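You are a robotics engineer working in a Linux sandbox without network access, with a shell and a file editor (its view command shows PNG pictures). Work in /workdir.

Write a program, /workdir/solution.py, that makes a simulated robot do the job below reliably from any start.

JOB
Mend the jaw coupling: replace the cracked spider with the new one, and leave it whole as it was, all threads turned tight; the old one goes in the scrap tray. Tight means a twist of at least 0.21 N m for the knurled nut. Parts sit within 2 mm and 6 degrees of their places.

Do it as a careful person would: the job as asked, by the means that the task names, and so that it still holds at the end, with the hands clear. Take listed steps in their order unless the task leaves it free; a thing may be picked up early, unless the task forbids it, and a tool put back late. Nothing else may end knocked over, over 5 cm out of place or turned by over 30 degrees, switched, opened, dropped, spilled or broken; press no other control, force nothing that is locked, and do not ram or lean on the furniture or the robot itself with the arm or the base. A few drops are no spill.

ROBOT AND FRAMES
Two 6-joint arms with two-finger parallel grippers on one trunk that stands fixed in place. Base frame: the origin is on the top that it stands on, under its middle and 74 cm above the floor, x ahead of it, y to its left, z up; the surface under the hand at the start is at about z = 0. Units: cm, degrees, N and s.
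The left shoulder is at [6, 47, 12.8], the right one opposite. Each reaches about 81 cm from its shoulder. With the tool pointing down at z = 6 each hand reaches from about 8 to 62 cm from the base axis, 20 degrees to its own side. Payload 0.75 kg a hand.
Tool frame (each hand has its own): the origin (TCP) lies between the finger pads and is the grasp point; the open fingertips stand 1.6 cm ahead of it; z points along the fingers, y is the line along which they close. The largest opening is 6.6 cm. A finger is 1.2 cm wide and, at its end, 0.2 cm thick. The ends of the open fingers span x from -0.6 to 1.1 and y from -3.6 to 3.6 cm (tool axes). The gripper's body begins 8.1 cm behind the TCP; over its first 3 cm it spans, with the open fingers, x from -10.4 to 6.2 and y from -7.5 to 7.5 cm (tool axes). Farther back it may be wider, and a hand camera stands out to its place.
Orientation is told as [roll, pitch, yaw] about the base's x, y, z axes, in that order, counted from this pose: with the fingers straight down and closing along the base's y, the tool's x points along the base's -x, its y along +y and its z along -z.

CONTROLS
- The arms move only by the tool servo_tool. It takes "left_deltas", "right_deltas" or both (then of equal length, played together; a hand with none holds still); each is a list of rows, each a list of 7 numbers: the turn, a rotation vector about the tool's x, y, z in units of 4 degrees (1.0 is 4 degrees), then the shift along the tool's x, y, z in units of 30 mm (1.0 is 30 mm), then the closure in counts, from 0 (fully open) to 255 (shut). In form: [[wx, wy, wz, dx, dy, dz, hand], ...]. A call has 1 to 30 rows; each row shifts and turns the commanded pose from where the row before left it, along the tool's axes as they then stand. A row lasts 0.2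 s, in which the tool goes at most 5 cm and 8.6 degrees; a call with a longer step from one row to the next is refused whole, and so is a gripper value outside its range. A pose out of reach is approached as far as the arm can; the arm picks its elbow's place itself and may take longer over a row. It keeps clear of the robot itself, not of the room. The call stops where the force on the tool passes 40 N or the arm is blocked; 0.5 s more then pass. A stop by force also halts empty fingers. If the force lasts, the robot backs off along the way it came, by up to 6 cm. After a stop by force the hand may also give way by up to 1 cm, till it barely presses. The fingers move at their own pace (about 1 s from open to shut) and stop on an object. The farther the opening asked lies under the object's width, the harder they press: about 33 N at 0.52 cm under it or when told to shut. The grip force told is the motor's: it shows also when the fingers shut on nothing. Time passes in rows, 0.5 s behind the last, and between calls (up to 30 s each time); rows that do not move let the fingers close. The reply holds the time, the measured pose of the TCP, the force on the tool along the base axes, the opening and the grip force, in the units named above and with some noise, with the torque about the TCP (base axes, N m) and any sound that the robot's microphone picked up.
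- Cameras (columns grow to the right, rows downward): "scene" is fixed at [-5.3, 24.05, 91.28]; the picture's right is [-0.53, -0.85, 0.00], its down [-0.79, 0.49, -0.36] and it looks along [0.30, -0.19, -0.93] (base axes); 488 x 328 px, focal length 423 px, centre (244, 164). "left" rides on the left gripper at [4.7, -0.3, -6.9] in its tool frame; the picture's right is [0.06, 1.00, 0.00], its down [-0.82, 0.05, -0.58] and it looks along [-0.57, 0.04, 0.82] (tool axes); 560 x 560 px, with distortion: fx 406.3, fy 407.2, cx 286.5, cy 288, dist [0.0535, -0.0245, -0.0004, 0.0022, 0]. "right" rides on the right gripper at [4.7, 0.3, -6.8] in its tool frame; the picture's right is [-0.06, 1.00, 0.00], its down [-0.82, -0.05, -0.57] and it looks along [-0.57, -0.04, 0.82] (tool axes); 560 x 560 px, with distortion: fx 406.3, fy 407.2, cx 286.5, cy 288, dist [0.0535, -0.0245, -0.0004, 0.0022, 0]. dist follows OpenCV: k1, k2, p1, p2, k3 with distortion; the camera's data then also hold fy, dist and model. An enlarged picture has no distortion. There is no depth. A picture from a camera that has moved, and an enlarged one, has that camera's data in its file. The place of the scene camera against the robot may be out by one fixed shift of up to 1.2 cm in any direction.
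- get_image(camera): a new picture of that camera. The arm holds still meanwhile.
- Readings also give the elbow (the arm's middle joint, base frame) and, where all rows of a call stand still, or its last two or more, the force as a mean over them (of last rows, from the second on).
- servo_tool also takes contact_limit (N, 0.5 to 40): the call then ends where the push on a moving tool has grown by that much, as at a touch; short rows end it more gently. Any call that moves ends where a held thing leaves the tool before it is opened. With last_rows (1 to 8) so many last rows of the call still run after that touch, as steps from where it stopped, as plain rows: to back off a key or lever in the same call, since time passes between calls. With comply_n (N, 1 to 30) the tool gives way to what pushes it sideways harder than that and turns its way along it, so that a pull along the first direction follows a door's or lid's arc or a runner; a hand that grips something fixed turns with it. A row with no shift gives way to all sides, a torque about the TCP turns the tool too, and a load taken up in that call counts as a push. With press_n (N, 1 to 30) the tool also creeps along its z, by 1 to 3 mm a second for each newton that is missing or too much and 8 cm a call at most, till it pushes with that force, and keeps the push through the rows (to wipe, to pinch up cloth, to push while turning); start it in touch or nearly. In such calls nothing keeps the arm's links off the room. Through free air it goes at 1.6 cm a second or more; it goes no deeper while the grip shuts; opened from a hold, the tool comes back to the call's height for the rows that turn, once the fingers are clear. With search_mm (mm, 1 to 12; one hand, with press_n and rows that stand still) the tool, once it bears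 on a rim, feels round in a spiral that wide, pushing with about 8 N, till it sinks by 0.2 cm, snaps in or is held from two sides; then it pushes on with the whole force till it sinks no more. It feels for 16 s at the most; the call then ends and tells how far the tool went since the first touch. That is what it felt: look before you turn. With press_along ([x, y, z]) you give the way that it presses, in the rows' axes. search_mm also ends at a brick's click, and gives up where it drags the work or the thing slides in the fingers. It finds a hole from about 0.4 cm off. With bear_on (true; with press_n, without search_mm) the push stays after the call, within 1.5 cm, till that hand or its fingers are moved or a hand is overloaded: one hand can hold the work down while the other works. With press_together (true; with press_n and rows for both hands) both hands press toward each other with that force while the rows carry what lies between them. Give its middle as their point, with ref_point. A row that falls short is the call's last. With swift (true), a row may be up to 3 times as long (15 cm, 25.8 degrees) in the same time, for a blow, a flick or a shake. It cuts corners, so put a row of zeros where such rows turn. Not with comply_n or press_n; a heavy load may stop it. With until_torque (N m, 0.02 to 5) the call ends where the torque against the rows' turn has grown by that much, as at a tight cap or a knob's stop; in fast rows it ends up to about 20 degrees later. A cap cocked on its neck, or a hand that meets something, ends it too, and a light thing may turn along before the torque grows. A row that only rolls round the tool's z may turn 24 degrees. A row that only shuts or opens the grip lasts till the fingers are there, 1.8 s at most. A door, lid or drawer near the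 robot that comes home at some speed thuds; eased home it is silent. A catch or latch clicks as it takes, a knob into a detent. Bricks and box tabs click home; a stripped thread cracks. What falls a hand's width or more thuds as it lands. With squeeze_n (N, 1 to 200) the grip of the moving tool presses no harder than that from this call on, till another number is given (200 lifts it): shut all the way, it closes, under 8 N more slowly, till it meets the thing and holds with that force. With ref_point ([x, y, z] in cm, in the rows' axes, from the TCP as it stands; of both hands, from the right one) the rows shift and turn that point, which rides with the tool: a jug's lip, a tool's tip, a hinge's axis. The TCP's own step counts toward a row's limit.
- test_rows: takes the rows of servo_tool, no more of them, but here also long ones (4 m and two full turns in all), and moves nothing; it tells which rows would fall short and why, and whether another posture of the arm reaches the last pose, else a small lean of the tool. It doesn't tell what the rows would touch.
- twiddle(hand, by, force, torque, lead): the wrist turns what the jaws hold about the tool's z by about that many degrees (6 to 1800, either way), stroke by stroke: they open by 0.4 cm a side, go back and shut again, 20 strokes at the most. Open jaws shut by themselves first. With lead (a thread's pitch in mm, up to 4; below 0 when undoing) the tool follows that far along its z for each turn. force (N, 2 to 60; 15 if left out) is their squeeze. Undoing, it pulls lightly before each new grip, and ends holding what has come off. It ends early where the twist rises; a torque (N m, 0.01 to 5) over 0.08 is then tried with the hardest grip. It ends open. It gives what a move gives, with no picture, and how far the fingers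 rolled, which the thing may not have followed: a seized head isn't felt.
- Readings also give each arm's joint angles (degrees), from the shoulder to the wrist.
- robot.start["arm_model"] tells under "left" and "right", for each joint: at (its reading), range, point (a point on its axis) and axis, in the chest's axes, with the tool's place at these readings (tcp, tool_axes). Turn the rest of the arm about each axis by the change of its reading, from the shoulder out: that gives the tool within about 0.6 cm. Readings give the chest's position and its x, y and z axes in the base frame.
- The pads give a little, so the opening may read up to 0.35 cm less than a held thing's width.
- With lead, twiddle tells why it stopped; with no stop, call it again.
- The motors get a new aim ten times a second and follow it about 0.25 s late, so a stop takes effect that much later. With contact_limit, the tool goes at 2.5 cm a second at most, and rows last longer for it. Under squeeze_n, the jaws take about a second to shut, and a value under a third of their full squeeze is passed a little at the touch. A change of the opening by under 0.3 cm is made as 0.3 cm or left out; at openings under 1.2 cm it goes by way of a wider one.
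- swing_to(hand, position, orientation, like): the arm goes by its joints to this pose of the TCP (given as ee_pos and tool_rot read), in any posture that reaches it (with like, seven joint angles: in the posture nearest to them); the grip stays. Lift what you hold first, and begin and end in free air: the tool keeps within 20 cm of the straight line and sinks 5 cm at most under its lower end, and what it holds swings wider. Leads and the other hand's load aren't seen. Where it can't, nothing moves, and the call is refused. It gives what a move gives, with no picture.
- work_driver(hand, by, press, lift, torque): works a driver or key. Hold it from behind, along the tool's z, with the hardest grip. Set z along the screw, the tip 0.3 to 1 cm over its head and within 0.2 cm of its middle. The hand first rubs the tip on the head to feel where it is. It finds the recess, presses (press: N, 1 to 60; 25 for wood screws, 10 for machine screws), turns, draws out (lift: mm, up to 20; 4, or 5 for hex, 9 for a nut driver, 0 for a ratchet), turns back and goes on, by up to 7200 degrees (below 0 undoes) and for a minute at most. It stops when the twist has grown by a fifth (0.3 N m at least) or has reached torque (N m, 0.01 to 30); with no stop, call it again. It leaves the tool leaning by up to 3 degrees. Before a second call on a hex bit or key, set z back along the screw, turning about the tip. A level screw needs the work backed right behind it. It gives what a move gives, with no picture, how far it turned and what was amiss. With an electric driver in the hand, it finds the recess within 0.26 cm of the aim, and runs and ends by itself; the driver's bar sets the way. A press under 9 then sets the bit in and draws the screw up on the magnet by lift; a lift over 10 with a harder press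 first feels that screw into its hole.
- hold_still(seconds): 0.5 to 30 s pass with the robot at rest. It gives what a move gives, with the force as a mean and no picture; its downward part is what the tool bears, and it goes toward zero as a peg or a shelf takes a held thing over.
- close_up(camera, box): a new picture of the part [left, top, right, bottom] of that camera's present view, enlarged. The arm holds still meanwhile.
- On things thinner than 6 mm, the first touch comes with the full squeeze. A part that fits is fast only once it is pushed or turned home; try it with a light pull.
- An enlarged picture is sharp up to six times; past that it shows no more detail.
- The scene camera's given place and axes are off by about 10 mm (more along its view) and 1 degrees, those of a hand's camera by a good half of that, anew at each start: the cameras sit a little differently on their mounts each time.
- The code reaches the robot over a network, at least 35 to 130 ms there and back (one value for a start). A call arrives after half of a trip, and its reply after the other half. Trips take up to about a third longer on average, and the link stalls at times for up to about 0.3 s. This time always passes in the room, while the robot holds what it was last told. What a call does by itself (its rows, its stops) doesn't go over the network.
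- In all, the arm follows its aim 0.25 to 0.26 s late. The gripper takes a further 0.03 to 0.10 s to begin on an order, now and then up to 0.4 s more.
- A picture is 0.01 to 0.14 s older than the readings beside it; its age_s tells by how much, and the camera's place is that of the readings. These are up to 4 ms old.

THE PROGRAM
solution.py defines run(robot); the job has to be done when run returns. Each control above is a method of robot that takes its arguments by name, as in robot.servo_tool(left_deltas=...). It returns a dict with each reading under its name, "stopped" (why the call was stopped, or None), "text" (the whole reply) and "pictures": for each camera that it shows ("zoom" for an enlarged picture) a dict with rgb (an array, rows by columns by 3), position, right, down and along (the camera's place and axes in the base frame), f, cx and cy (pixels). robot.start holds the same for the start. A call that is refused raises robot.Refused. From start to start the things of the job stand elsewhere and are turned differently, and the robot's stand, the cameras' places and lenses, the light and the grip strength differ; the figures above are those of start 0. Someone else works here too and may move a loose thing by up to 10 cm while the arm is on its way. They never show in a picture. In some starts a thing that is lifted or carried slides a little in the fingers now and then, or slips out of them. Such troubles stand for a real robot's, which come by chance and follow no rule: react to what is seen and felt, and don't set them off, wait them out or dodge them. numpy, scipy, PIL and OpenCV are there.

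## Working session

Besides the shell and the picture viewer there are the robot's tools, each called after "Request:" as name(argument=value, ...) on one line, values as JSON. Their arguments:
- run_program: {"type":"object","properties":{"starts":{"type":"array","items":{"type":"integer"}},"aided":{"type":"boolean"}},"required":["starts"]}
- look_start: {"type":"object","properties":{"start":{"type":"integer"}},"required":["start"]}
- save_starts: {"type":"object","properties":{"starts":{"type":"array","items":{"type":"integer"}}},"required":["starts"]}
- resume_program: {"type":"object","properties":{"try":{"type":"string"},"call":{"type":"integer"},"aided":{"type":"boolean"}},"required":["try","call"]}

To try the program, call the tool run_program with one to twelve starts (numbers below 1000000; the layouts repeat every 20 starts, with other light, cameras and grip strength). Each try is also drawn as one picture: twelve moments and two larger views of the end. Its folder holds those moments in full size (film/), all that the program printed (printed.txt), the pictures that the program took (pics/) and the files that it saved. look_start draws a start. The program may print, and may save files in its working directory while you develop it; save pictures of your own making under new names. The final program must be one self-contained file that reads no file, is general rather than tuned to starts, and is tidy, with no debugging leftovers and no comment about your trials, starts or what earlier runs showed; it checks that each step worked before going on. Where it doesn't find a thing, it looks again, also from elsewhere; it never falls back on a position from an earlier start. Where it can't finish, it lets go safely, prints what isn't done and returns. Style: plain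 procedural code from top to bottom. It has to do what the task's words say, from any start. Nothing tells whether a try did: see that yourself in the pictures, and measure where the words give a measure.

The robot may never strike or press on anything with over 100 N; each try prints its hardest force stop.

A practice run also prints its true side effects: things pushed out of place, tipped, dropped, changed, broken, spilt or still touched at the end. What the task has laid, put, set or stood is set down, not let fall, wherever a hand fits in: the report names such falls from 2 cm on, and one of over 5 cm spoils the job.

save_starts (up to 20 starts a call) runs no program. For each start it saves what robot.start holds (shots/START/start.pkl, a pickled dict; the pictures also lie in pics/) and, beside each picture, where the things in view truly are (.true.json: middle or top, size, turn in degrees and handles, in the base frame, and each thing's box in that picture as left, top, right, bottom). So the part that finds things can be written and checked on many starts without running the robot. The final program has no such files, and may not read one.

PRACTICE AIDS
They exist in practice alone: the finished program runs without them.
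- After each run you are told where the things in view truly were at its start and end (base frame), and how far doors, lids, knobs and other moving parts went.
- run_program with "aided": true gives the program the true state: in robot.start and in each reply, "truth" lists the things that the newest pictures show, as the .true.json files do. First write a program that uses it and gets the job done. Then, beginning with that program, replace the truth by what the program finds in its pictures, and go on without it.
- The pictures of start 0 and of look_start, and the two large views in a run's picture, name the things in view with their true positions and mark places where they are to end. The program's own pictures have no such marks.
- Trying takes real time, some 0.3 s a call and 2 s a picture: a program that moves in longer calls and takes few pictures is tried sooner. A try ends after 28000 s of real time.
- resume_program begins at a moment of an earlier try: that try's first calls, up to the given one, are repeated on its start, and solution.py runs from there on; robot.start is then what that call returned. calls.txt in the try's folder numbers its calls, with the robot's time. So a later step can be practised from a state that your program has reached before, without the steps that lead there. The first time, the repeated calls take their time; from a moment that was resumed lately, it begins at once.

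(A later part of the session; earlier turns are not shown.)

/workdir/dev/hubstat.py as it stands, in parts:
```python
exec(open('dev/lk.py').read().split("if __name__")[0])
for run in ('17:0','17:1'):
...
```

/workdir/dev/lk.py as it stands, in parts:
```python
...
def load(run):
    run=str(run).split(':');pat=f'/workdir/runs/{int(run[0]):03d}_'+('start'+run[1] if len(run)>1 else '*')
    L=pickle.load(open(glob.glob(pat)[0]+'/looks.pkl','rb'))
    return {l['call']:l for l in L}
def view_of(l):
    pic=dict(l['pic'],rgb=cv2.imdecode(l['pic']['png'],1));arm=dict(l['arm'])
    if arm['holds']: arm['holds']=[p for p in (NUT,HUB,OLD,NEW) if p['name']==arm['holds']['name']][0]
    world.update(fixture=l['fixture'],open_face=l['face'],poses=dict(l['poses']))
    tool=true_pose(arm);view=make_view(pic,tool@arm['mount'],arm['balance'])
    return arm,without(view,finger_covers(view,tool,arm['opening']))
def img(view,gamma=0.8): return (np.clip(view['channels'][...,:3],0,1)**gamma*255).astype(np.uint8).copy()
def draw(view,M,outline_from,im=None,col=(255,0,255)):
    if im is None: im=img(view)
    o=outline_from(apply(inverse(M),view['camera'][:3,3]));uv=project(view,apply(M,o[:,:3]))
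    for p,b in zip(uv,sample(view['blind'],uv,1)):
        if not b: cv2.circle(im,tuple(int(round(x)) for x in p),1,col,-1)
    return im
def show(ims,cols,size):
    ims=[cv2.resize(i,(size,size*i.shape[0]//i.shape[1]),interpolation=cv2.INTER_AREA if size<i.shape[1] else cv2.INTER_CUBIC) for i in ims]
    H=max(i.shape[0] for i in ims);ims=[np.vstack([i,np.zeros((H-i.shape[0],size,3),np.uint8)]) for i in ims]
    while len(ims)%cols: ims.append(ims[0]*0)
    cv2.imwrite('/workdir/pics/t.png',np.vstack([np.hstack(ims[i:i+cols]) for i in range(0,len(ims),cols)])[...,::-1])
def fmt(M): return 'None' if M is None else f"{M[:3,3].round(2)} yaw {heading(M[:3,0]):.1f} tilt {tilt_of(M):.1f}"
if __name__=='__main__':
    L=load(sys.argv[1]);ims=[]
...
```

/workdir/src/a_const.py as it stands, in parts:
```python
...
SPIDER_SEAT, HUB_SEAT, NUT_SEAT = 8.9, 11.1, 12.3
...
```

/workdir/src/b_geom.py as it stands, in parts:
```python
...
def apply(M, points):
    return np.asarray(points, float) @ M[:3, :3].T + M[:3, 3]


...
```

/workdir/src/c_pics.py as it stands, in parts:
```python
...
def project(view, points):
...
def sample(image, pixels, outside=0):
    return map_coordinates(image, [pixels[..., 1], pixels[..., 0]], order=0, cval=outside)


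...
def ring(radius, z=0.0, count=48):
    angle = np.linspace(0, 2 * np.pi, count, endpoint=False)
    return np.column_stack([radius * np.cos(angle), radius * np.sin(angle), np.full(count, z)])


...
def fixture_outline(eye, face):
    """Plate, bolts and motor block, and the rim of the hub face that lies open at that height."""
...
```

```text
[592 739s]  see_part -> nut q 0.96/1 [34.88 -6.56 12.29] yaw -2.6 tilt 0.6 TRUE [34.0, -5.0, 11.7] 135.0 0
[592 739s] hover_over -> right yaw 55 lean 0
[592 739s] hover_over cracked spider
[597 749s]  see_part -> cracked spider q 0.84/46 [25.23 16.97  2.05] yaw 46.1 tilt 0.3 TRUE [23.9, 18.4, 1.2] 21.0 0
[597 749s] hover_over -> left yaw -45 lean 0
The coupling is mended. The nut took a twist of 0.35 N m.
[602 757s] end; cpu 9

start 9: the program ran to its end; ended at 650 s after 540 calls; force stops 0; side effects: none; picture: runs/018_start9/film.png
truly, at the start (base frame, cm): new spider middle [18.2, -28.1, 0.8], turned 122.0 degrees; upper coupling hub middle [24.0, -5.0, 9.4], turned -90.0 degrees; knurled nut middle [24.0, -5.0, 11.7], turned -90.0 degrees; cracked spider middle [24.0, -5.0, 8.2], turned -90.0 degrees; scrap top [19.0, 18.8, 0.4], turned -98.0 degrees; leaflet middle [48.1, -16.1, 13.3], turned -96.0 degrees; scrap tray middle [19.0, 18.8, 1.5], turned -98.0 degrees
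truly, at the end (base frame, cm): new spider middle [24.0, -5.1, 8.2], turned 152.0 degrees; upper coupling hub middle [24.0, -5.0, 9.4], turned -90.0 degrees; knurled nut middle [24.0, -5.0, 11.7], turned 155.0 degrees; cracked spider middle [19.8, 19.1, 1.2], turned -48.0 degrees; scrap top [18.7, 18.8, 0.4], turned -98.0 degrees; scrap tray middle [18.7, 18.8, 1.5], turned -98.0 degrees; leaflet middle [48.1, -16.1, 13.3], turned -96.0 degrees
8 -4.69 13.02]
[482 562s]  fit_fixture -> q 0.90/1 [23.71 -4.72 12.57] yaw 1.0 tilt 0.0
[482 562s]  see_part -> nut q 0.96/1 [23.66 -4.71 12.54] yaw -9.1 tilt 0.8 TRUE [24.0, -5.0, 11.9] 97.0 0
[484 564s]  settle -> n=2 [ 0.01  0.06 -0.02] [ 0.3 -0.2 -0.3]
[486 566s]  grip_nut -> 12.54 op 2.82
[488 574s]  roll -> -300 q6 148.3 op 2.82 T [0.01, 0.08, 0.06] F [-1.4, -1.5, 4.8] at [23.7  -4.72 12.87]
[491 579s]  fit_fixture -> q 0.93/1 [23.7  -4.69 12.62] yaw 1.0 tilt 0.1
[491 579s]  see_part -> nut q 0.98/1 [23.66 -4.72 12.41] yaw -9.1 tilt 0.7 TRUE [24.0, -5.0, 11.8] 157.0 0
[494 582s]  settle -> n=3 [ 0.01 -0.05 -0.05] [-0.1  0.1 -0.4]
[496 584s]  grip_nut -> 12.41 op 2.82
[500 598s]  roll -> -300 q6 148.8 op 2.82 T [-0.07, -0.15, 0.03] F [3.1, 3.4, -0.3] at [23.68 -4.7  12.96]
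[503 604s]  fit_fixture -> q 0.94/1 [23.73 -4.7  12.6 ] yaw 0.9 tilt 0.0
[503 604s]  see_part -> nut q 0.98/1 [23.66 -4.71 12.32] yaw -9.1 tilt 0.8 TRUE [24.0, -5.0, 11.7] -142.0 0
[507 607s]  settle -> n=4 [ 0.01 -0.03 -0.15] [-0.3 -0.  -0.2]
[509 610s]  grip_nut -> 12.32 op 2.82
[511 614s]  !! servo_tool stopped in row 14 (right hand): the torque grew by the amount asked; the commanded pose is now the measured one ['stopped in row 14 (right hand): the torque grew by the amount asked; the commanded pose is now the measured one']
[511 614s]  roll -> -300 q6 -89.9 op 2.82 T [0.0, 0.04, -0.41] F [0.1, 0.2, 0.2] at [23.71 -4.79 13.1 ]
[511 614s] tighten CKPT
[514 617s]  feel_twist -> 0.04 op 4.71
[515 618s]  feel_twist -> 0.03 op 4.71
[516 619s]  feel_twist -> 0.02 op 4.71
[517 620s]  feel_twist -> 0.00 op 4.71
[520 622s]  fit_fixture -> q 0.96/1 [23.74 -4.75 12.63] yaw 0.9 tilt 0.3
[520 622s]  see_part -> nut q 0.98/1 [23.67 -4.67 12.32] yaw -9.1 tilt 0.9 TRUE [24.0, -5.0, 11.7] 155.0 0
[520 622s]  settle -> n=0 [ 0.02 -0.01 -0.08] [-0.7  0.  -0. ]
[522 625s]  grip_nut -> 12.32 op 2.82
[523 626s]  feel_twist -> 0.33 op 2.82
[524 627s]  feel_twist -> 0.44 op 2.82
[528 632s] hover_over nut
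[530 634s]  fit_fixture -> q 0.92/1 [23.67 -4.75 12.68] yaw 1.0 tilt 0.3
[530 634s]  see_part -> nut q 0.97/1 [23.72 -4.64 12.21] yaw -9.1 tilt 0.9 TRUE [24.0, -5.0, 11.7] 155.0 0
[530 634s] hover_over -> right yaw 67 lean 0
[530 634s] hover_over cracked spider
[535 643s]  see_part -> cracked spider q 0.80/46 [19.65 19.84  1.88] yaw 42.7 tilt 0.3 TRUE [19.8, 19.1, 1.2] -48.0 0
[535 643s] hover_over -> left yaw -48 lean 0
The coupling is mended. The nut took a twist of 0.37 N m.
[540 650s] end; cpu 12

start 10: the program ran to its end; ended at 691 s after 585 calls; force stops 1, the hardest at 47 N; side effects: none; picture: runs/018_start10/film.png
truly, at the start (base frame, cm): new spider middle [17.0, -14.8, 0.8], turned 110.0 degrees; upper coupling hub middle [24.0, 5.0, 9.4], turned -90.0 degrees; knurled nut middle [24.0, 5.0, 11.7], turned -90.0 degrees; cracked spider middle [24.0, 5.0, 8.2], turned -90.0 degrees; scrap top [21.7, 22.9, 0.4], turned -86.0 degrees; leaflet middle [48.2, 6.7, 13.3], turned -101.0 degrees; scrap tray middle [21.7, 22.9, 1.5], turned -86.0 degrees
truly, at the end (base frame, cm): new spider middle [24.0, 5.0, 8.2], turned 153.0 degrees; upper coupling hub middle [24.0, 5.0, 9.4], turned 34.0 degrees; knurled nut middle [24.0, 5.0, 11.7], turned 171.0 degrees; cracked spider middle [21.9, 23.6, 1.2], turned -47.0 degrees; scrap top [21.7, 22.9, 0.4], turned -86.0 degrees; scrap tray middle [21.7, 22.9, 1.5], turned -86.0 degrees
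re -> q 0.89/1 [23.59  3.75 12.64] yaw 1.3 tilt 0.1
[521 603s]  see_part -> nut q 0.94/1 [23.57  3.76 12.53] yaw 40.6 tilt 1.0 TRUE [24.0, 5.0, 11.9] 119.0 0
[524 605s]  settle -> n=3 [ 0.05  0.02 -0.  ] [ 0.2 -0.1  0.6]
[526 607s]  grip_nut -> 12.53 op 2.89
[528 614s]  roll -> -300 q6 -150.8 op 2.85 T [0.18, -0.19, 0.03] F [-1.3, 1.1, 3.2] at [23.49  3.71 12.82]
[531 619s]  fit_fixture -> q 0.89/1 [23.59  3.7  12.59] yaw 1.2 tilt 0.2
[531 619s]  see_part -> nut q 0.96/1 [23.55  3.78 12.44] yaw 40.6 tilt 1.3 TRUE [24.0, 5.0, 11.8] 177.0 0
[537 624s]  settle -> n=6 [0.06 0.03 0.  ] [ 0.3  0.1 -0.1]
[539 627s]  grip_nut -> 12.44 op 2.85
[543 643s]  roll -> -300 q6 -150.1 op 2.81 T [0.11, -0.19, 0.03] F [0.5, -3.7, -0.6] at [23.4   3.83 12.9 ]
[546 648s]  fit_fixture -> q 0.91/1 [23.58  3.75 12.61] yaw 1.4 tilt 0.1
[546 648s]  see_part -> nut q 0.96/1 [23.55  3.77 12.31] yaw 40.6 tilt 1.3 TRUE [24.0, 5.0, 11.7] -125.0 0
[548 649s]  settle -> n=2 [-0.04 -0.01  0.06] [-0.1 -0.1  0.4]
[550 652s]  grip_nut -> 12.31 op 2.81
[552 656s]  !! servo_tool stopped in row 14 (left hand): the torque grew by the amount asked; the commanded pose is now the measured one ['stops so far: 1, the hardest at 47 N', 'stopped in row 14 (left hand): the torque grew by the amount asked; the commanded pose is now the measured one']
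[552 656s]  roll -> -300 q6 88.6 op 2.81 T [-0.06, 0.04, -0.28] F [0.1, 0.1, 1.9] at [23.3   3.73 12.93]
[552 656s] tighten CKPT
[555 659s]  feel_twist -> -0.01 op 4.74
[556 660s]  feel_twist -> 0.05 op 4.74
[557 662s]  feel_twist -> -0.00 op 4.74
[558 663s]  feel_twist -> 0.03 op 4.74
[561 665s]  fit_fixture -> q 0.94/1 [23.41  3.82 12.55] yaw 1.5 tilt 0.6
[561 665s]  see_part -> nut q 0.94/1 [23.56  3.73 12.35] yaw 40.6 tilt 1.0 TRUE [24.0, 5.0, 11.7] 172.0 0
[567 670s]  settle -> n=6 [ 0.06  0.05 -0.05] [-0.3  0.1  0.5]
[569 672s]  grip_nut -> 12.35 op 2.81
[570 673s]  feel_twist -> 0.46 op 2.81
[571 674s]  feel_twist -> 0.51 op 2.81
[575 679s] hover_over nut
[577 680s]  fit_fixture -> q 0.93/1 [23.6   3.79 12.58] yaw 1.4 tilt 0.2
[577 680s]  see_part -> nut q 0.97/1 [23.52  3.75 12.37] yaw 40.6 tilt 0.6 TRUE [24.0, 5.0, 11.7] 171.0 0
[577 680s] hover_over -> left yaw -68 lean 0
[577 680s] hover_over cracked spider
[580 684s]  see_part -> cracked spider q 0.82/88 [21.62 22.46  1.91] yaw 44.6 tilt 0.2 TRUE [21.9, 23.6, 1.2] -47.0 0
[580 684s] hover_over -> left yaw -45 lean 0
The coupling is mended. The nut took a twist of 0.46 N m.
[585 691s] end; cpu 12

start 11: the program ran to its end; ended at 657 s after 552 calls; force stops 0; side effects: none; picture: runs/018_start11/film.png
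truly, at the start (base frame, cm): new spider middle [23.1, -21.0, 0.8], turned 109.0 degrees; upper coupling hub middle [34.0, -10.0, 9.4], turned -90.0 degrees; knurled nut middle [34.0, -10.0, 11.7], turned -90.0 degrees; cracked spider middle [34.0, -10.0, 8.2], turned -90.0 degrees; scrap top [23.6, 5.3, 0.4], turned -86.0 degrees; scrap tray middle [23.6, 5.3, 1.5], turned -86.0 degrees; leaflet middle [60.0, -20.1, 13.3], turned -84.0 degrees
truly, at the end (base frame, cm): new spider middle [33.9, -10.1, 8.2], turned 29.0 degrees; upper coupling hub middle [34.0, -10.0, 9.4], turned -91.0 degrees; knurled nut middle [34.0, -10.0, 11.7], turned 139.0 degrees; cracked spider middle [24.0, 4.5, 1.2], turned -58.0 degrees; scrap top [23.7, 4.9, 0.4], turned -86.0 degrees; leaflet middle [60.0, -20.1, 13.3], turned -84.0 degrees; scrap tray middle [23.7, 4.9, 1.5], turned -86.0 degrees
5 12.53] yaw -12.1 tilt 1.7 TRUE [34.0, -10.0, 11.9] 85.0 0
[492 561s]  settle -> n=3 [ 0.03 -0.03 -0.09] [ 0.5 -0.4 -0.4]
[494 564s]  grip_nut -> 12.53 op 2.81
[496 572s]  roll -> -300 q6 147.8 op 2.81 T [0.02, 0.19, 0.03] F [-2.9, -4.3, 2.8] at [33.67 -9.93 12.96]
[499 577s]  fit_fixture -> q 0.88/1 [33.67 -9.96 12.58] yaw -2.3 tilt 0.1
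[499 577s]  see_part -> nut q 0.96/1 [33.68 -9.95 12.43] yaw -12.1 tilt 1.5 TRUE [34.0, -10.0, 11.8] 146.0 0
[501 578s]  settle -> n=2 [-0.05 -0.01  0.03] [ 0.  -0.  -0.3]
[503 581s]  grip_nut -> 12.43 op 2.81
[507 598s]  roll -> -300 q6 147.9 op 2.81 T [-0.04, -0.14, 0.09] F [2.1, 5.1, 0.1] at [33.69 -9.95 12.9 ]
[510 604s]  fit_fixture -> q 0.90/1 [33.7  -9.99 12.62] yaw -2.4 tilt 0.1
[510 604s]  see_part -> nut q 0.99/1 [33.67 -9.95 12.33] yaw -12.1 tilt 1.2 TRUE [34.0, -10.0, 11.7] -154.0 0
[512 605s]  settle -> n=2 [ 0.07  0.05 -0.06] [ 0.2 -0.1  0.1]
[514 608s]  grip_nut -> 12.33 op 2.81
[516 613s]  !! servo_tool stopped in row 15 (right hand): the torque grew by the amount asked; the commanded pose is now the measured one ['stopped in row 15 (right hand): the torque grew by the amount asked; the commanded pose is now the measured one']
[516 613s]  roll -> -300 q6 -85.5 op 2.81 T [0.03, -0.05, -0.35] F [-1.4, 0.3, 1.7] at [33.61 -9.88 13.08]
[516 613s] tighten CKPT
[519 616s]  feel_twist -> 0.04 op 4.71
[520 617s]  feel_twist -> 0.05 op 4.71
[521 618s]  feel_twist -> 0.05 op 4.71
[522 619s]  feel_twist -> -0.00 op 4.71
[525 621s]  fit_fixture -> q 0.83/1 [ 33.66 -10.04  12.62] yaw -2.4 tilt 0.3
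[525 621s]  see_part -> nut q 1.00/1 [33.67 -9.9  12.28] yaw -12.1 tilt 0.7 TRUE [34.0, -10.0, 11.7] 139.0 0
[529 625s]  settle -> n=4 [-0.   -0.09  0.01] [-0.2  0.3  0.1]
[531 627s]  grip_nut -> 12.28 op 2.85
[532 628s]  feel_twist -> 0.06 op 2.81
[533 629s]  feel_twist -> 0.21 op 2.81
[534 630s]  feel_twist -> 0.29 op 2.81
[535 632s]  feel_twist -> 0.41 op 2.81
[536 633s]  feel_twist -> 0.44 op 2.81
[540 638s] hover_over nut
[542 638s]  fit_fixture -> q 0.86/1 [33.58 -9.99 12.63] yaw -2.1 tilt 0.1
[542 638s]  see_part -> nut q 0.98/1 [33.76 -9.91 12.21] yaw -12.1 tilt 0.7 TRUE [34.0, -10.0, 11.7] 139.0 0
[542 638s] hover_over -> right yaw 38 lean 0
[542 638s] hover_over cracked spider
[547 648s]  see_part -> cracked spider q 0.82/46 [24.12  4.75  2.05] yaw 149.2 tilt 0.7 TRUE [24.0, 4.5, 1.2] -58.0 0
[547 648s] hover_over -> left yaw -61 lean 0
The coupling is mended. The nut took a twist of 0.40 N m.
[552 657s] end; cpu 9

start 12: the program ran to its end; ended at 676 s after 558 calls; force stops 0; side effects: none; picture: runs/018_start12/film.png
truly, at the start (base frame, cm): new spider middle [39.6, -23.2, 0.8], turned -87.0 degrees; upper coupling hub middle [29.0, -5.0, 9.4], turned -90.0 degrees; knurled nut middle [29.0, -5.0, 11.7], turned -90.0 degrees; cracked spider middle [29.0, -5.0, 8.2], turned -90.0 degrees; scrap top [28.2, 21.2, 0.4], turned -117.0 degrees; scrap tray middle [28.2, 21.2, 1.5], turned -117.0 degrees; leaflet middle [51.3, 4.8, 13.3], turned -89.0 degrees
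truly, at the end (base frame, cm): new spider middle [29.0, -5.0, 8.2], turned 33.0 degrees; upper coupling hub middle [29.0, -5.0, 9.4], turned -85.0 degrees; knurled nut middle [29.0, -5.0, 11.7], turned 165.0 degrees; cracked spider middle [27.7, 21.3, 1.2], turned -42.0 degrees; scrap top [28.1, 21.8, 0.4], turned -117.0 degrees; scrap tray middle [28.1, 21.8, 1.5], turned -117.0 degrees
3] at [28.07 -4.7  12.9 ]
[501 584s]  fit_fixture -> q 0.90/1 [28.09 -4.78 12.59] yaw -0.4 tilt 0.2
[501 584s]  see_part -> nut q 0.98/1 [28.11 -4.81 12.57] yaw 9.5 tilt 0.3 TRUE [29.0, -5.0, 11.9] 97.0 0
[502 585s]  settle -> n=1 [-0.02 -0.02  0.09] [ 0.1 -0.2 -0.4]
[504 588s]  grip_nut -> 12.57 op 2.83
[506 598s]  roll -> -300 q6 147.0 op 2.83 T [-0.09, 0.16, 0.06] F [4.7, 4.3, 0.0] at [28.08 -4.79 12.83]
[509 603s]  fit_fixture -> q 0.87/1 [28.12 -4.81 12.63] yaw -0.4 tilt 0.1
[509 603s]  see_part -> nut q 0.97/1 [28.11 -4.8  12.45] yaw 9.5 tilt 0.4 TRUE [29.0, -5.0, 11.8] 157.0 0
[512 605s]  settle -> n=3 [0.08 0.01 0.03] [ 0.4  0.  -0.1]
[514 608s]  grip_nut -> 12.45 op 2.83
[518 625s]  roll -> -300 q6 147.1 op 2.83 T [0.02, 0.2, 0.08] F [-0.6, -0.6, 3.2] at [28.08 -4.78 12.85]
[521 630s]  fit_fixture -> q 0.90/1 [28.12 -4.79 12.55] yaw -0.5 tilt 0.1
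[521 630s]  see_part -> nut q 0.98/1 [28.12 -4.81 12.36] yaw 9.5 tilt 0.2 TRUE [29.0, -5.0, 11.7] -144.0 0
[522 631s]  settle -> n=1 [0.04 0.03 0.13] [0.2 0.3 0.1]
[524 633s]  grip_nut -> 12.36 op 2.83
[526 637s]  !! servo_tool stopped in row 12 (right hand): the torque grew by the amount asked; the commanded pose is now the measured one ['stopped in row 12 (right hand): the torque grew by the amount asked; the commanded pose is now the measured one']
[526 637s]  roll -> -300 q6 -104.2 op 2.83 T [0.0, -0.04, -0.41] F [-0.7, -0.9, 0.4] at [28.05 -4.86 12.87]
[526 637s] tighten CKPT
[529 641s]  feel_twist -> 0.03 op 4.71
[530 642s]  feel_twist -> 0.03 op 4.71
[531 643s]  feel_twist -> 0.07 op 4.71
[532 644s]  feel_twist -> 0.01 op 4.71
[535 646s]  fit_fixture -> q 0.86/1 [28.16 -4.88 12.66] yaw -0.5 tilt 0.4
[535 646s]  see_part -> nut q 0.97/1 [28.12 -4.77 12.3 ] yaw 9.5 tilt 0.1 TRUE [29.0, -5.0, 11.7] 165.0 0
[538 649s]  settle -> n=3 [ 0.05 -0.04 -0.05] [ 0.1 -0.2 -0.1]
[540 651s]  grip_nut -> 12.30 op 2.9
[541 652s]  feel_twist -> 0.39 op 2.9
[542 653s]  feel_twist -> 0.36 op 2.9
[546 658s] hover_over nut
[548 659s]  fit_fixture -> q 0.91/1 [28.04 -4.89 12.63] yaw -0.0 tilt 0.2
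[548 659s]  see_part -> nut q 0.96/1 [28.16 -4.77 12.29] yaw 9.5 tilt 0.1 TRUE [29.0, -5.0, 11.7] 165.0 0
[548 659s] hover_over -> right yaw 61 lean 0
[548 659s] hover_over cracked spider
[553 669s]  see_part -> cracked spider q 0.81/88 [26.84 21.67  2.  ] yaw 47.0 tilt 0.8 TRUE [27.7, 21.3, 1.2] -42.0 0
[553 669s] hover_over -> left yaw -44 lean 0
The coupling is mended. The nut took a twist of 0.34 N m.
[558 676s] end; cpu 11

start 18: the program ran to its end; ended at 789 s after 667 calls; force stops 0; side effects: none; picture: runs/018_start18/film.png
truly, at the start (base frame, cm): new spider middle [34.1, -17.7, 0.8], turned -138.0 degrees; upper coupling hub middle [34.0, 0.0, 9.4], turned -90.0 degrees; knurled nut middle [34.0, 0.0, 11.7], turned -90.0 degrees; cracked spider middle [34.0, 0.0, 8.2], turned -90.0 degrees; scrap top [21.4, 17.7, 0.4], turned -81.0 degrees; scrap tray middle [21.4, 17.7, 1.5], turned -81.0 degrees; leaflet middle [58.9, -2.0, 13.3], turned -91.0 degrees
truly, at the end (base frame, cm): upper coupling hub middle [34.0, 0.0, 9.4], turned -92.0 degrees; knurled nut middle [34.0, 0.0, 11.7], turned 153.0 degrees; cracked spider middle [20.5, 18.2, 1.2], turned -115.0 degrees; scrap top [21.4, 18.0, 0.4], turned -82.0 degrees; scrap tray middle [21.4, 18.0, 1.5], turned -82.0 degrees
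xture -> q 0.90/1 [33.71  0.58 12.62] yaw -4.8 tilt 0.1
[595 688s]  see_part -> nut q 0.93/1 [33.75  0.63 12.54] yaw 5.3 tilt 1.0 TRUE [34.0, 0.0, 11.9] 64.0 0
[601 694s]  settle -> n=6 [ 0.02  0.09 -0.14] [0.3 0.1 0.3]
[603 696s]  grip_nut -> 12.54 op 2.81
[605 705s]  roll -> -300 q6 -151.5 op 2.81 T [0.13, -0.02, 0.06] F [3.6, -5.1, 0.1] at [33.89  0.69 12.95]
[608 710s]  fit_fixture -> q 0.95/1 [33.75  0.64 12.59] yaw -4.8 tilt 0.0
[608 710s]  see_part -> nut q 1.00/1 [33.75  0.63 12.44] yaw 5.3 tilt 0.8 TRUE [34.0, 0.0, 11.8] 125.0 0
[614 716s]  settle -> n=6 [0.04 0.12 0.14] [ 0.  -0.2 -0.3]
[616 718s]  grip_nut -> 12.44 op 2.81
[620 733s]  roll -> -300 q6 -151.7 op 2.81 T [0.19, -0.11, 0.03] F [1.9, -5.4, -1.6] at [33.74  0.73 12.79]
[623 738s]  fit_fixture -> q 0.96/1 [33.71  0.62 12.6 ] yaw -4.7 tilt 0.1
[623 738s]  see_part -> nut q 0.98/1 [33.74  0.63 12.34] yaw 5.3 tilt 0.4 TRUE [34.0, 0.0, 11.7] -174.0 0
[629 744s]  settle -> n=6 [-0.09  0.18 -0.2 ] [ 0.8  0.5 -0.3]
[631 747s]  grip_nut -> 12.34 op 2.81
[633 750s]  !! servo_tool stopped in row 9 (left hand): the torque grew by the amount asked; the commanded pose is now the measured one ['stopped in row 9 (left hand): the torque grew by the amount asked; the commanded pose is now the measured one']
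[633 750s]  roll -> -300 q6 114.9 op 2.82 T [-0.01, -0.03, -0.33] F [-2.8, 3.9, -1.0] at [33.55  0.49 13.21]
[633 750s] tighten CKPT
[636 754s]  feel_twist -> 0.02 op 4.71
[637 755s]  feel_twist -> 0.03 op 4.71
[638 756s]  feel_twist -> 0.05 op 4.71
[639 757s]  feel_twist -> 0.03 op 4.71
[642 759s]  fit_fixture -> q 0.91/1 [33.63  0.72 12.57] yaw -4.9 tilt 0.3
[642 759s]  see_part -> nut q 0.74/1 [33.76  0.62 12.33] yaw 5.3 tilt 0.6 TRUE [34.0, 0.0, 11.7] 154.0 0
[648 765s]  settle -> n=6 [ 0.02 -0.05  0.16] [-0.3 -0.1  0.2]
[650 767s]  grip_nut -> 12.33 op 2.82
[651 768s]  feel_twist -> 0.29 op 2.82
[652 770s]  feel_twist -> 0.37 op 2.81
[653 771s]  feel_twist -> 0.45 op 2.82
[657 776s] hover_over nut
[659 777s]  fit_fixture -> q 0.98/1 [33.94  0.72 12.49] yaw -4.8 tilt 0.9
[659 777s]  see_part -> nut q 0.93/1 [33.71  0.63 12.31] yaw 5.3 tilt 0.3 TRUE [34.0, 0.0, 11.7] 153.0 0
[659 777s] hover_over -> left yaw -60 lean 10
[659 777s] hover_over cracked spider
[662 781s]  see_part -> cracked spider q 0.93/88 [20.32 18.83  2.18] yaw 29.7 tilt 1.0 TRUE [20.5, 18.2, 1.2] -115.0 0
[662 781s] hover_over -> left yaw -61 lean 0
The coupling is mended. The nut took a twist of 0.37 N m.
[667 789s] end; cpu 11
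```

```bash
cd /workdir && for d in runs/018_*; do echo "== $d"; grep -E "Trying|Stopped|!!|Traceback|Error" $d/printed.txt | grep -v "torque grew" | cut -c1-230 | uniq | head -12; done
```

```text
== runs/018_start1
[51 70s]   !! servo_tool stopped in row 5 (right hand): the held thing left the tool; the commanded pose is now the measured one ['stopped in row 5 (right hand): the held thing left the tool; the commanded pose is now the measured
[327 402s]   !! servo_tool stopped in row 5 (right hand): the held thing left the tool; the commanded pose is now the measured one ['heard: thud', 'stopped in row 5 (right hand): the held thing left the tool; the commanded pose is
[328 405s]   !! hold_still None []
Trying again: the new spider slipped out of the fingers.
== runs/018_start10
[133 183s]   !! servo_tool stopped in row 1 (left hand): the held thing left the tool; the commanded pose is now the measured one ['stopped in row 1 (left hand): the held thing left the tool; the commanded pose is now the measured
[134 185s]   !! hold_still None []
Trying again: the nut slipped out of the fingers.
[280 335s]   !! servo_tool stopped in row 1 (left hand): the force on the tool passed its limit at 47 N (the readings are from after the stop); the commanded pose is now the measured one ['stops so far: 1, the hardest at 47 N', 's
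[281 337s]   !! hold_still None ['stops so far: 1, the hardest at 47 N']
[460 507s]  !! servo_tool None ["left hand out of reach, approached as far as the arm can: row 1 (row 1: the arm can't take that pose from this posture; short by 0.0 cm and 3.0 degrees)", 'stops so far: 1, the hardest at 47 N']
== runs/018_start11
[172 224s]   !! servo_tool stopped in row 1 (right hand): the held thing left the tool; the commanded pose is now the measured one ['stopped in row 1 (right hand): the held thing left the tool; the commanded pose is now the measur
[173 227s]   !! hold_still None []
Trying again: the upper hub slipped out of the fingers.
== runs/018_start12
[47 65s]   !! servo_tool stopped in row 2 (right hand): the held thing left the tool; the commanded pose is now the measured one ['stopped in row 2 (right hand): the held thing left the tool; the commanded pose is now the measured
== runs/018_start18
Trying again: the nut does not come off.
== runs/018_start2
[130 193s]   !! servo_tool stopped in row 1 (right hand): the held thing left the tool; the commanded pose is now the measured one ['stopped in row 1 (right hand): the held thing left the tool; the commanded pose is now the measur
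[131 196s]   !! hold_still None []
Trying again: the nut slipped out of the fingers.
Trying again: the new spider is no longer where it was.
== runs/018_start3
[60 81s]   !! servo_tool stopped in row 3 (left hand): the force on the tool passed its limit at 43 N (the readings are from after the stop); the commanded pose is now the measured one ['stops so far: 1, the hardest at 43 N', 'sto
[64 85s]   !! servo_tool stopped in row 1 (left hand): the force on the tool passed its limit at 51 N (the readings are from after the stop); the commanded pose is now the measured one ['stops so far: 2, the hardest at 51 N', 'sto
Trying again: the fingers did not close properly on the nut.
== runs/018_start4
Trying again: the upper hub is no longer where it was.
Stopped: it did not work in many tries. Not done: take off the upper hub; put the cracked spider in the scrap tray; put in the new spider; put back the upper hub; put back the nut and turn it tight; make sure that the cracked spid
== runs/018_start5
[52 69s]   !! servo_tool stopped in row 6 (right hand): the held thing left the tool; the commanded pose is now the measured one ['stopped in row 6 (right hand): the held thing left the tool; the commanded pose is now the measured
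[56 75s]   !! servo_tool stopped in row 5 (right hand): the arm was blocked (hand on something outside); the commanded pose is now the measured one ['stops so far: 1', 'stopped in row 5 (right hand): the arm was blocked (hand on s
[59 79s]   !! servo_tool stopped in row 4 (right hand): the arm was blocked (hand on something outside); the commanded pose is now the measured one ['stops so far: 2', 'stopped in row 4 (right hand): the arm was blocked (hand on s
Trying again: the fingers did not close properly on the nut.
Trying again: the upper hub is no longer where it was.
== runs/018_start6
Trying again: the nut does not come off.
[303 376s]   !! servo_tool None ['heard: thud']
[304 377s]   !! servo_tool stopped in row 1 (right hand): the held thing left the tool; the commanded pose is now the measured one ['stopped in row 1 (right hand): the held thing left the tool; the commanded pose is now the measur
[305 379s]   !! hold_still None []
Trying again: the new spider slipped out of the fingers.
Stopped: the new spider is nowhere to be seen. Not done: put in the new spider; put back the upper hub; put back the nut and turn it tight; make sure that the cracked spider lies in the tray; draw the hands clear.
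== runs/018_start7
[130 195s]   !! servo_tool stopped in row 1 (right hand): the held thing left the tool; the commanded pose is now the measured one ['stopped in row 1 (right hand): the held thing left the tool; the commanded pose is now the measur
[131 198s]   !! hold_still None []
Trying again: the nut slipped out of the fingers.
== runs/018_start9
Trying again: the new spider is no longer where it was.
```

```bash
cd /workdir && for d in runs/018_*; do echo "== $d"; grep -E "upper hub|see_in_hand" $d/printed.txt | grep -E "TRUE" | awk '{print $1, $(NF-4),$(NF-3),$(NF-2),$(NF-1)}' | awk '{k=$5; if (k!=p) printf "%s z%s yaw%s | ", $1,$4,$5; p=k} END {print ""}' | cut -c1-600; done
```

```text
== runs/018_start1
[146 z5.4] yaw109.0 | [167 z9.4] yaw-90.0 | [194 z6.3] yaw-137.0 | [211 z1.7] yaw-136.0 | [241 z6.0] yaw-109.0 | [284 z13.7] yaw-52.0 | [287 z5.7] yaw-31.0 | [351 z15.4] yaw-30.0 | [369 z9.9] yaw-29.0 | [377 z8.2] yaw-31.0 | [390 z1.7] yaw-136.0 | [410 z16.5] yaw-89.0 | [424 z11.0] yaw-88.0 | [433 z9.4] yaw-89.0 | [458 z15.3] yaw85.0 | [467 z13.6] yaw84.0 | 
== runs/018_start10
[173 z5.3] yaw109.0 | [196 z9.4] yaw-90.0 | [220 z6.3] yaw14.0 | [237 z1.7] yaw12.0 | [269 z13.0] yaw-58.0 | [272 z5.8] yaw-46.0 | [312 z15.6] yaw150.0 | [329 z9.9] yaw151.0 | [337 z8.2] yaw150.0 | [351 z1.7] yaw12.0 | [368 z16.5] yaw28.0 | [424 z15.4] yaw-180.0 | [456 z12.5] yaw179.0 | 
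== runs/018_start11
[132 z5.5] yaw115.0 | [154 z9.4] yaw-90.0 | [176 z9.4] yaw-88.0 | [204 z6.6] yaw-59.0 | [252 z13.1] yaw-46.0 | [255 z5.6] yaw-58.0 | [299 z15.6] yaw30.0 | [335 z1.7] yaw-59.0 | [352 z16.6] yaw-96.0 | [372 z10.5] yaw-95.0 | [382 z10.6] yaw-101.0 | [394 z9.4] yaw-91.0 | [418 z15.6] yaw132.0 | [423 z13.6] yaw133.0 | 
== runs/018_start12
[139 z5.3] yaw108.0 | [164 z9.4] yaw-90.0 | [194 z6.3] yaw-62.0 | [238 z12.8] yaw-47.0 | [241 z5.7] yaw-44.0 | [285 z15.9] yaw28.0 | [292 z13.7] yaw30.0 | [318 z8.2] yaw31.0 | [329 z1.7] yaw-62.0 | [346 z16.7] yaw-95.0 | [353 z13.3] yaw-94.0 | [366 z10.5] yaw-95.0 | [378 z10.6] yaw-100.0 | [385 z10.8] yaw-101.0 | [393 z9.4] yaw-91.0 | [422 z15.4] yaw160.0 | [431 z13.6] yaw162.0 | [443 z12.4] yaw161.0 | 
== runs/018_start18
[194 z5.6] yaw-157.0 | [216 z9.4] yaw-95.0 | [241 z6.9] yaw-105.0 | [295 z13.1] yaw-115.0 | [339 z15.5] yaw-90.0 | [361 z9.7] yaw-89.0 | [369 z8.2] yaw-90.0 | [383 z1.7] yaw-105.0 | [399 z17.3] yaw-96.0 | [424 z13.4] yaw-95.0 | [430 z12.0] yaw-96.0 | [450 z10.6] yaw-101.0 | [465 z9.4] yaw-92.0 | [493 z15.8] yaw163.0 | [515 z12.6] yaw161.0 | 
== runs/018_start2
[172 z5.8] yaw-166.0 | [196 z9.4] yaw-95.0 | [221 z6.6] yaw-79.0 | [268 z5.5] yaw-42.0 | [316 z12.2] yaw21.0 | [319 z5.8] yaw16.0 | [370 z15.7] yaw151.0 | [375 z13.7] yaw150.0 | [405 z1.7] yaw-79.0 | [423 z17.3] yaw-96.0 | [430 z13.4] yaw-95.0 | [444 z10.5] yaw-96.0 | [453 z10.6] yaw-101.0 | [469 z9.4] yaw-91.0 | [494 z15.8] yaw146.0 | [500 z13.6] yaw147.0 | 
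== runs/018_start3
[180 z5.6] yaw103.0 | [203 z9.4] yaw-90.0 | [228 z6.5] yaw-106.0 | [276 z13.1] yaw-51.0 | [279 z5.1] yaw-31.0 | [320 z15.6] yaw91.0 | [324 z13.8] yaw90.0 | [360 z1.7] yaw-106.0 | [377 z16.7] yaw-84.0 | [394 z13.4] yaw-83.0 | [421 z9.4] yaw-87.0 | [447 z15.7] yaw127.0 | [457 z13.6] yaw128.0 | 
== runs/018_start4
[133 z5.6] yaw-145.0 | [155 z9.4] yaw-95.0 | 
== runs/018_start5
[167 z5.6] yaw124.0 | [192 z9.4] yaw-90.0 | [217 z7.3] yaw-78.0 | [231 z1.7] yaw-79.0 | [262 z5.3] yaw-47.0 | [303 z13.8] yaw-57.0 | [306 z5.7] yaw-64.0 | [346 z16.2] yaw-90.0 | [368 z9.8] yaw-89.0 | [373 z8.2] yaw-90.0 | [384 z1.7] yaw-79.0 | [439 z16.9] yaw-89.0 | [449 z13.5] yaw-90.0 | [491 z15.4] yaw152.0 | [500 z13.7] yaw153.0 | [508 z12.4] yaw152.0 | 
== runs/018_start6
[165 z5.0] yaw117.0 | [188 z9.4] yaw-90.0 | [211 z6.7] yaw-74.0 | [225 z1.7] yaw-75.0 | [255 z11.8] yaw-50.0 | [258 z5.1] yaw-44.0 | 
== runs/018_start7
[171 z5.3] yaw117.0 | [197 z9.4] yaw-90.0 | [225 z6.4] yaw-72.0 | [272 z5.8] yaw-41.0 | [317 z14.2] yaw6.0 | [320 z5.5] yaw21.0 | [361 z15.6] yaw-90.0 | [369 z13.7] yaw-91.0 | [398 z1.7] yaw-72.0 | [415 z16.5] yaw-89.0 | [424 z13.5] yaw-90.0 | [440 z9.4] yaw-89.0 | [467 z15.6] yaw145.0 | [482 z12.4] yaw144.0 | 
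== runs/018_start9
[144 z5.4] yaw91.0 | [165 z9.4] yaw-90.0 | [191 z6.2] yaw-31.0 | [206 z1.7] yaw-32.0 | [236 z13.2] yaw-62.0 | [241 z5.1] yaw-45.0 | [297 z15.2] yaw150.0 | [313 z12.3] yaw149.0 | [327 z8.2] yaw150.0 | [338 z1.7] yaw-32.0 | [352 z16.5] yaw-91.0 | [406 z15.1] yaw150.0 | [411 z13.7] yaw151.0 | [416 z12.4] yaw150.0 | 
```

```bash
cd /workdir && cat > dev/seg.sh <<'E'
#!/bin/bash
# seg.sh RUN START FROM TO
d=$(printf "/workdir/runs/%03d_start%s" $1 $2)
awk -v a=$3 -v b=$4 '{ if (match($0,/^\[[0-9]+/)) c=substr($0,2,RLENGTH-1)+0; if (c>=a && c<=b) print }' $d/printed.txt | sed -e "s/; the commanded pose is now the measured one.*//" | cut -c1-${5:-190}
E
chmod +x dev/seg.sh; dev/seg.sh 18 3 36 85; echo; dev/seg.sh 18 5 36 75; echo; dev/seg.sh 18 10 268 290; sed -n '55,66p' runs/018_start3/calls.txt | cut -c1-250
```

```text
[44 62s] see_tray -> [29.26 17.61  0.  ] yaw 90.0 tilt 0.0 0.96 TRUE [29.2, 16.4, 1.5] -92.0 0
[46 65s] see_tray -> [28.71 16.85  0.  ] yaw 90.0 tilt 0.0 0.92 TRUE [29.2, 16.4, 1.5] -92.0 0
[46 65s] survey -> ({'tray': '[29.26 17.61  0.  ] yaw 90.0 tilt 0.0', 'new spider': '[ 19.56 -11.47   1.5 ] yaw 0.0 tilt 0.0'}, 620)
[46 65s] take_off CKPT
[46 65s]  hover_over nut
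[49 68s]   fit_fixture -> q 0.65/7 [28.8  -0.17 12.77] yaw 0.8 tilt 1.0
[49 68s]   see_part -> nut q 0.97/1 [28.73 -0.6  12.23] yaw 1.0 tilt 0.1 TRUE [29.0, 0.0, 11.7] -90.0 0
[49 68s]  hover_over -> left yaw -64 lean 5
[49 68s]  unscrew left
[51 71s]   settle -> n=2 [-0.    0.04  0.2 ] [-0.6 -0.5  0.8]
[54 73s]   climb -> True n=3 to [28.48  0.03 13.03] at [28.53  0.   13.08]
[57 77s]   fit_fixture -> q 0.60/7 [28.7  -0.8  12.55] yaw 1.3 tilt 1.6
[57 77s]   see_part -> nut q 1.00/1 [28.59 -0.1  12.54] yaw 1.0 tilt 0.5 TRUE [29.0, 0.0, 11.7] -96.0 0
[60 81s]   !! servo_tool stopped in row 3 (left hand): the force on the tool passed its limit at 43 N (the readings are from after the stop)
[63 84s]   settle -> n=6 [-1.88 -0.39 -0.25] [ 0.8  1.4 -2.1]
[64 85s]   !! servo_tool stopped in row 1 (left hand): the force on the tool passed its limit at 51 N (the readings are from after the stop)
Trying again: the fingers did not close properly on the nut.
[68 91s] take_off CKPT
[68 91s]  hover_over nut
[73 104s]   fit_fixture -> q 0.96/1 [28.65  0.   12.58] yaw 0.9 tilt 0.3
[73 104s]   see_part -> nut q 1.00/1 [28.5   0.1  12.25] yaw 1.0 tilt 0.2 TRUE [29.0, 0.0, 11.7] -102.0 0
[73 104s]  hover_over -> right yaw 64 lean 5
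[73 104s]  unscrew right
[76 108s]   settle -> n=3 [ 0.03 -0.06 -0.06] [-0.1  0.3  0. ]
[80 111s]   climb -> True n=4 to [28.48  0.03 13.05] at [28.35 -0.02 13.09]
[83 115s]   fit_fixture -> q 0.98/1 [28.42  0.19 12.7 ] yaw 0.5 tilt 0.4
[83 115s]   see_part -> nut q 0.98/1 [28.48 -0.02 12.29] yaw 1.0 tilt 0.1 TRUE [29.0, 0.0, 11.7] -102.0 0
[85 117s]   settle -> n=2 [-0.07  0.04  0.02] [-0.1 -0.1  0.2]

[36 48s] see_tray -> [26.02 20.08  0.  ] yaw 75.0 tilt 0.0 0.79 TRUE [25.8, 18.9, 1.5] -107.0 0
[36 48s] survey -> ({'tray': '[25.41 20.32  0.  ] yaw 75.0 tilt 0.0', 'new spider': '[ 46.97 -28.56   1.5 ] yaw 0.0 tilt 0.0'}, 521)
[36 48s] take_off CKPT
[36 48s]  hover_over nut
[41 57s]   fit_fixture -> q 0.88/1 [34.19 -3.91 12.61] yaw 2.0 tilt 0.5
[41 57s]   see_part -> nut q 0.98/1 [34.16 -3.87 12.17] yaw 2.0 tilt 0.3 TRUE [34.0, -5.0, 11.7] -90.0 0
[41 57s]  hover_over -> right yaw 58 lean 4
[41 57s]  unscrew right
[46 62s]   settle -> n=5 [-0.08 -0.04  0.04] [ 0.3 -0.2 -0.3]
[49 65s]   climb -> True n=3 to [34.09 -3.94 12.97] at [34.01 -4.03 12.79]
[52 69s]   !! servo_tool stopped in row 6 (right hand): the held thing left the tool
[54 71s]   fit_fixture -> q 0.89/1 [34.21 -3.72 12.62] yaw 1.7 tilt 0.5
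[54 71s]   see_part -> nut q 0.91/1 [34.08 -3.8  12.48] yaw 2.0 tilt 0.7 TRUE [34.0, -5.0, 11.7] -90.0 0
[56 75s]   !! servo_tool stopped in row 5 (right hand): the arm was blocked (hand on something outside)
[59 79s]   !! servo_tool stopped in row 4 (right hand): the arm was blocked (hand on something outside)
[60 80s]   settle -> n=6 [ 1.67 -1.45 -0.25] [-1.7 -0.1 -2.4]
Trying again: the fingers did not close properly on the nut.
[64 90s] take_off CKPT
[64 90s]  hover_over nut
[67 95s]   fit_fixture -> q 0.89/1 [34.08 -4.2  12.65] yaw 2.2 tilt 0.5
[67 95s]   see_part -> nut q 0.98/1 [34.13 -3.88 12.18] yaw 2.0 tilt 1.0 TRUE [34.0, -5.0, 11.7] -97.0 0
[67 95s]  hover_over -> right yaw 56 lean 4
[67 95s]  unscrew right
[70 98s]   settle -> n=3 [0.05 0.03 0.23] [ 0.3  0.1 -0. ]
[72 100s]   climb -> True n=2 to [34.09 -3.94 12.98] at [34.07 -3.97 13.03]
[75 104s]   fit_fixture -> q 0.84/1 [34.12 -3.83 12.54] yaw 2.0 tilt 0.7
[75 104s]   see_part -> nut q 0.98/1 [34.08 -4.02 12.23] yaw 2.0 tilt 0.7 TRUE [34.0, -5.0, 11.7] -97.0 0

[269 323s]  see_in_hand -> q 0.93/37 op 5.59 [0.37 0.   0.66] at [18.27 26.64 13.63] yaw 33.4 tilt 1.2 TRUE [18.5, 27.8, 13.0] -58.0 1
[269 323s]  see_tray -> [21.96 21.85  0.  ] yaw 97.5 tilt 0.0 0.34 TRUE [21.7, 22.9, 1.5] -86.0 0
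[269 323s]  set_down [22.  21.9  0. ]
[272 326s]   see_in_hand -> q 0.95/37 op 5.59 [0.37 0.   0.66] at [22.29 21.25  6.5 ] yaw 45.1 tilt 0.8 TRUE [22.6, 22.4, 5.8] -46.0 1
[273 328s]   settle -> n=1 [-0.08  0.11  0.02] [ 0.8  0.3 -0.2]
[280 335s]   !! servo_tool stopped in row 1 (left hand): the force on the tool passed its limit at 47 N (the readings are from after the stop)
[281 337s]   !! hold_still None ['stops so far: 1, the hardest at 47 N']
[282 338s]   climb -> False n=9 to [22.19 21.59  0.57] at [21.96 22.    2.44] part [21.71 22.28  1.78] yaw 45.2 tilt 2.1
[286 342s] hover_over cracked spider
[288 343s]  see_part -> cracked spider q 0.83/88 [21.64 22.47  1.91] yaw 44.6 tilt 0.3 TRUE [21.9, 23.6, 1.2] -47.0 0
[288 343s] hover_over -> left yaw -46 lean 0
55 74.5 s servo_tool
56 76.9 s servo_tool
57 77.0 s get_image
58 78.3 s servo_tool
59 79.5 s servo_tool
60 80.6 s servo_tool
61 82.1 s servo_tool
62 83.3 s servo_tool
63 84.5 s servo_tool
64 85.3 s servo_tool
65 86.7 s servo_tool
66 87.7 s servo_tool
```

```bash
cd /workdir && rm -f pics/t.png; python - <<'E'
exec(open('dev/lk.py').read().split("if __name__")[0])
ims=[]
for run,c in (('18:4',318),('18:4',307),('18:3',49),('18:3',57),('17:0',16),('18:5',54)):
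    L=load(run);l=L[c];arm,v=view_of(l)
    im=img(v)
    if l['fixture'] is not None: draw(v,l['fixture'],lambda e:fixture_outline(e,HUB_SEAT),im)
    cv2.putText(im,f'{run} {c}',(5,25),0,0.9,(255,0,255),2);ims.append(im)
    if run=='18:4':
        uv=project(v,apply(l['fixture'],ring(1.9,11.1)));print(np.percentile(np.stack([sample(v['hsv'][...,k],uv) for k in range(3)],1),[10,50,90],axis=0).T.round(2),arm['balance'])
show(ims,3,420)
E
grep -E "meet_fixture|fit_fixture" runs/018_start*/printed.txt | awk -F'[][]' '{split($2,a," "); if (a[1]<30) print}' | grep fit_fix | cut -c1-150
```

```text
[[20.18 29.22 37.45]
 [ 0.02  0.03  0.06]
 [ 0.33  0.38  0.4 ]] [0.69759893 0.6901776  0.67403245]
[[20.23 25.97 32.86]
 [ 0.03  0.03  0.04]
 [ 0.42  0.46  0.48]] [0.69759893 0.6901776  0.67403245]
runs/018_start1/printed.txt:[16 19s]  fit_fixture -> q 0.95/3 [33.75 -4.34 12.56] yaw 2.1 tilt 1.6
runs/018_start1/printed.txt:[21 28s]  fit_fixture -> q 0.96/14 [34.08 -5.11 12.68] yaw -2.5 tilt 0.9
runs/018_start10/printed.txt:[16 19s]  fit_fixture -> q 0.95/14 [23.54  3.82 12.96] yaw 1.4 tilt 3.4
runs/018_start10/printed.txt:[21 28s]  fit_fixture -> q 0.79/10 [23.64  5.14 12.72] yaw 0.5 tilt 1.3
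runs/018_start11/printed.txt:[16 17s]  fit_fixture -> q 0.92/10 [ 33.71 -10.02  12.66] yaw -2.3 tilt 1.8
runs/018_start11/printed.txt:[21 26s]  fit_fixture -> q 0.96/14 [33.63 -9.5  12.33] yaw -3.0 tilt 1.3
runs/018_start12/printed.txt:[16 19s]  fit_fixture -> q 0.76/10 [28.18 -4.84 12.43] yaw -0.4 tilt 2.9
runs/018_start12/printed.txt:[21 28s]  fit_fixture -> q 0.85/14 [29.17 -4.81 12.46] yaw -2.0 tilt 1.6
runs/018_start18/printed.txt:[16 19s]  fit_fixture -> q 0.35/84 None
runs/018_start18/printed.txt:[18 21s]  fit_fixture -> q 0.72/14 [33.71  0.53 12.12] yaw -4.8 tilt 3.5
runs/018_start18/printed.txt:[23 31s]  fit_fixture -> q 0.92/10 [33.41  0.34 12.85] yaw 0.4 tilt 2.6
runs/018_start2/printed.txt:[16 20s]  fit_fixture -> q 0.91/10 [33.69 -4.42 12.86] yaw -1.2 tilt 2.0
runs/018_start2/printed.txt:[21 30s]  fit_fixture ->  None
runs/018_start3/printed.txt:[16 19s]  fit_fixture ->  None
runs/018_start3/printed.txt:[26 34s]  fit_fixture -> q 0.89/10 [28.51 -0.   12.71] yaw 1.0 tilt 1.9
runs/018_start4/printed.txt:[16 19s]  fit_fixture -> q 0.87/10 [18.96 -0.22 12.7 ] yaw 2.9 tilt 0.2
runs/018_start4/printed.txt:[21 29s]  fit_fixture -> q 0.48/84 None
runs/018_start4/printed.txt:[23 30s]  fit_fixture -> q 0.47/84 None
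runs/018_start5/printed.txt:[16 18s]  fit_fixture -> q 0.82/10 [34.   -3.98 12.89] yaw 2.0 tilt 3.7
runs/018_start5/printed.txt:[21 28s]  fit_fixture -> q 0.93/14 [33.55 -5.41 12.92] yaw 1.6 tilt 3.5
runs/018_start6/printed.txt:[16 17s]  fit_fixture -> q 0.96/10 [ 29.48 -10.55  12.46] yaw -0.6 tilt 2.1
runs/018_start6/printed.txt:[21 26s]  fit_fixture -> q 0.92/7 [ 28.26 -10.84  12.85] yaw -2.4 tilt 1.7
runs/018_start7/printed.txt:[19 23s]  fit_fixture -> q 0.99/10 [34.89 -6.49 11.72] yaw -2.2 tilt 4.0
runs/018_start7/printed.txt:[24 33s]  fit_fixture -> q 1.00/14 [34.63 -6.22 12.78] yaw 3.3 tilt 4.3
runs/018_start9/printed.txt:[16 16s]  fit_fixture -> q 0.99/10 [23.71 -4.71 12.61] yaw 0.9 tilt 0.7
runs/018_start9/printed.txt:[21 26s]  fit_fixture -> q 0.35/84 None
runs/018_start9/printed.txt:[23 28s]  fit_fixture -> q 0.42/84 None
```

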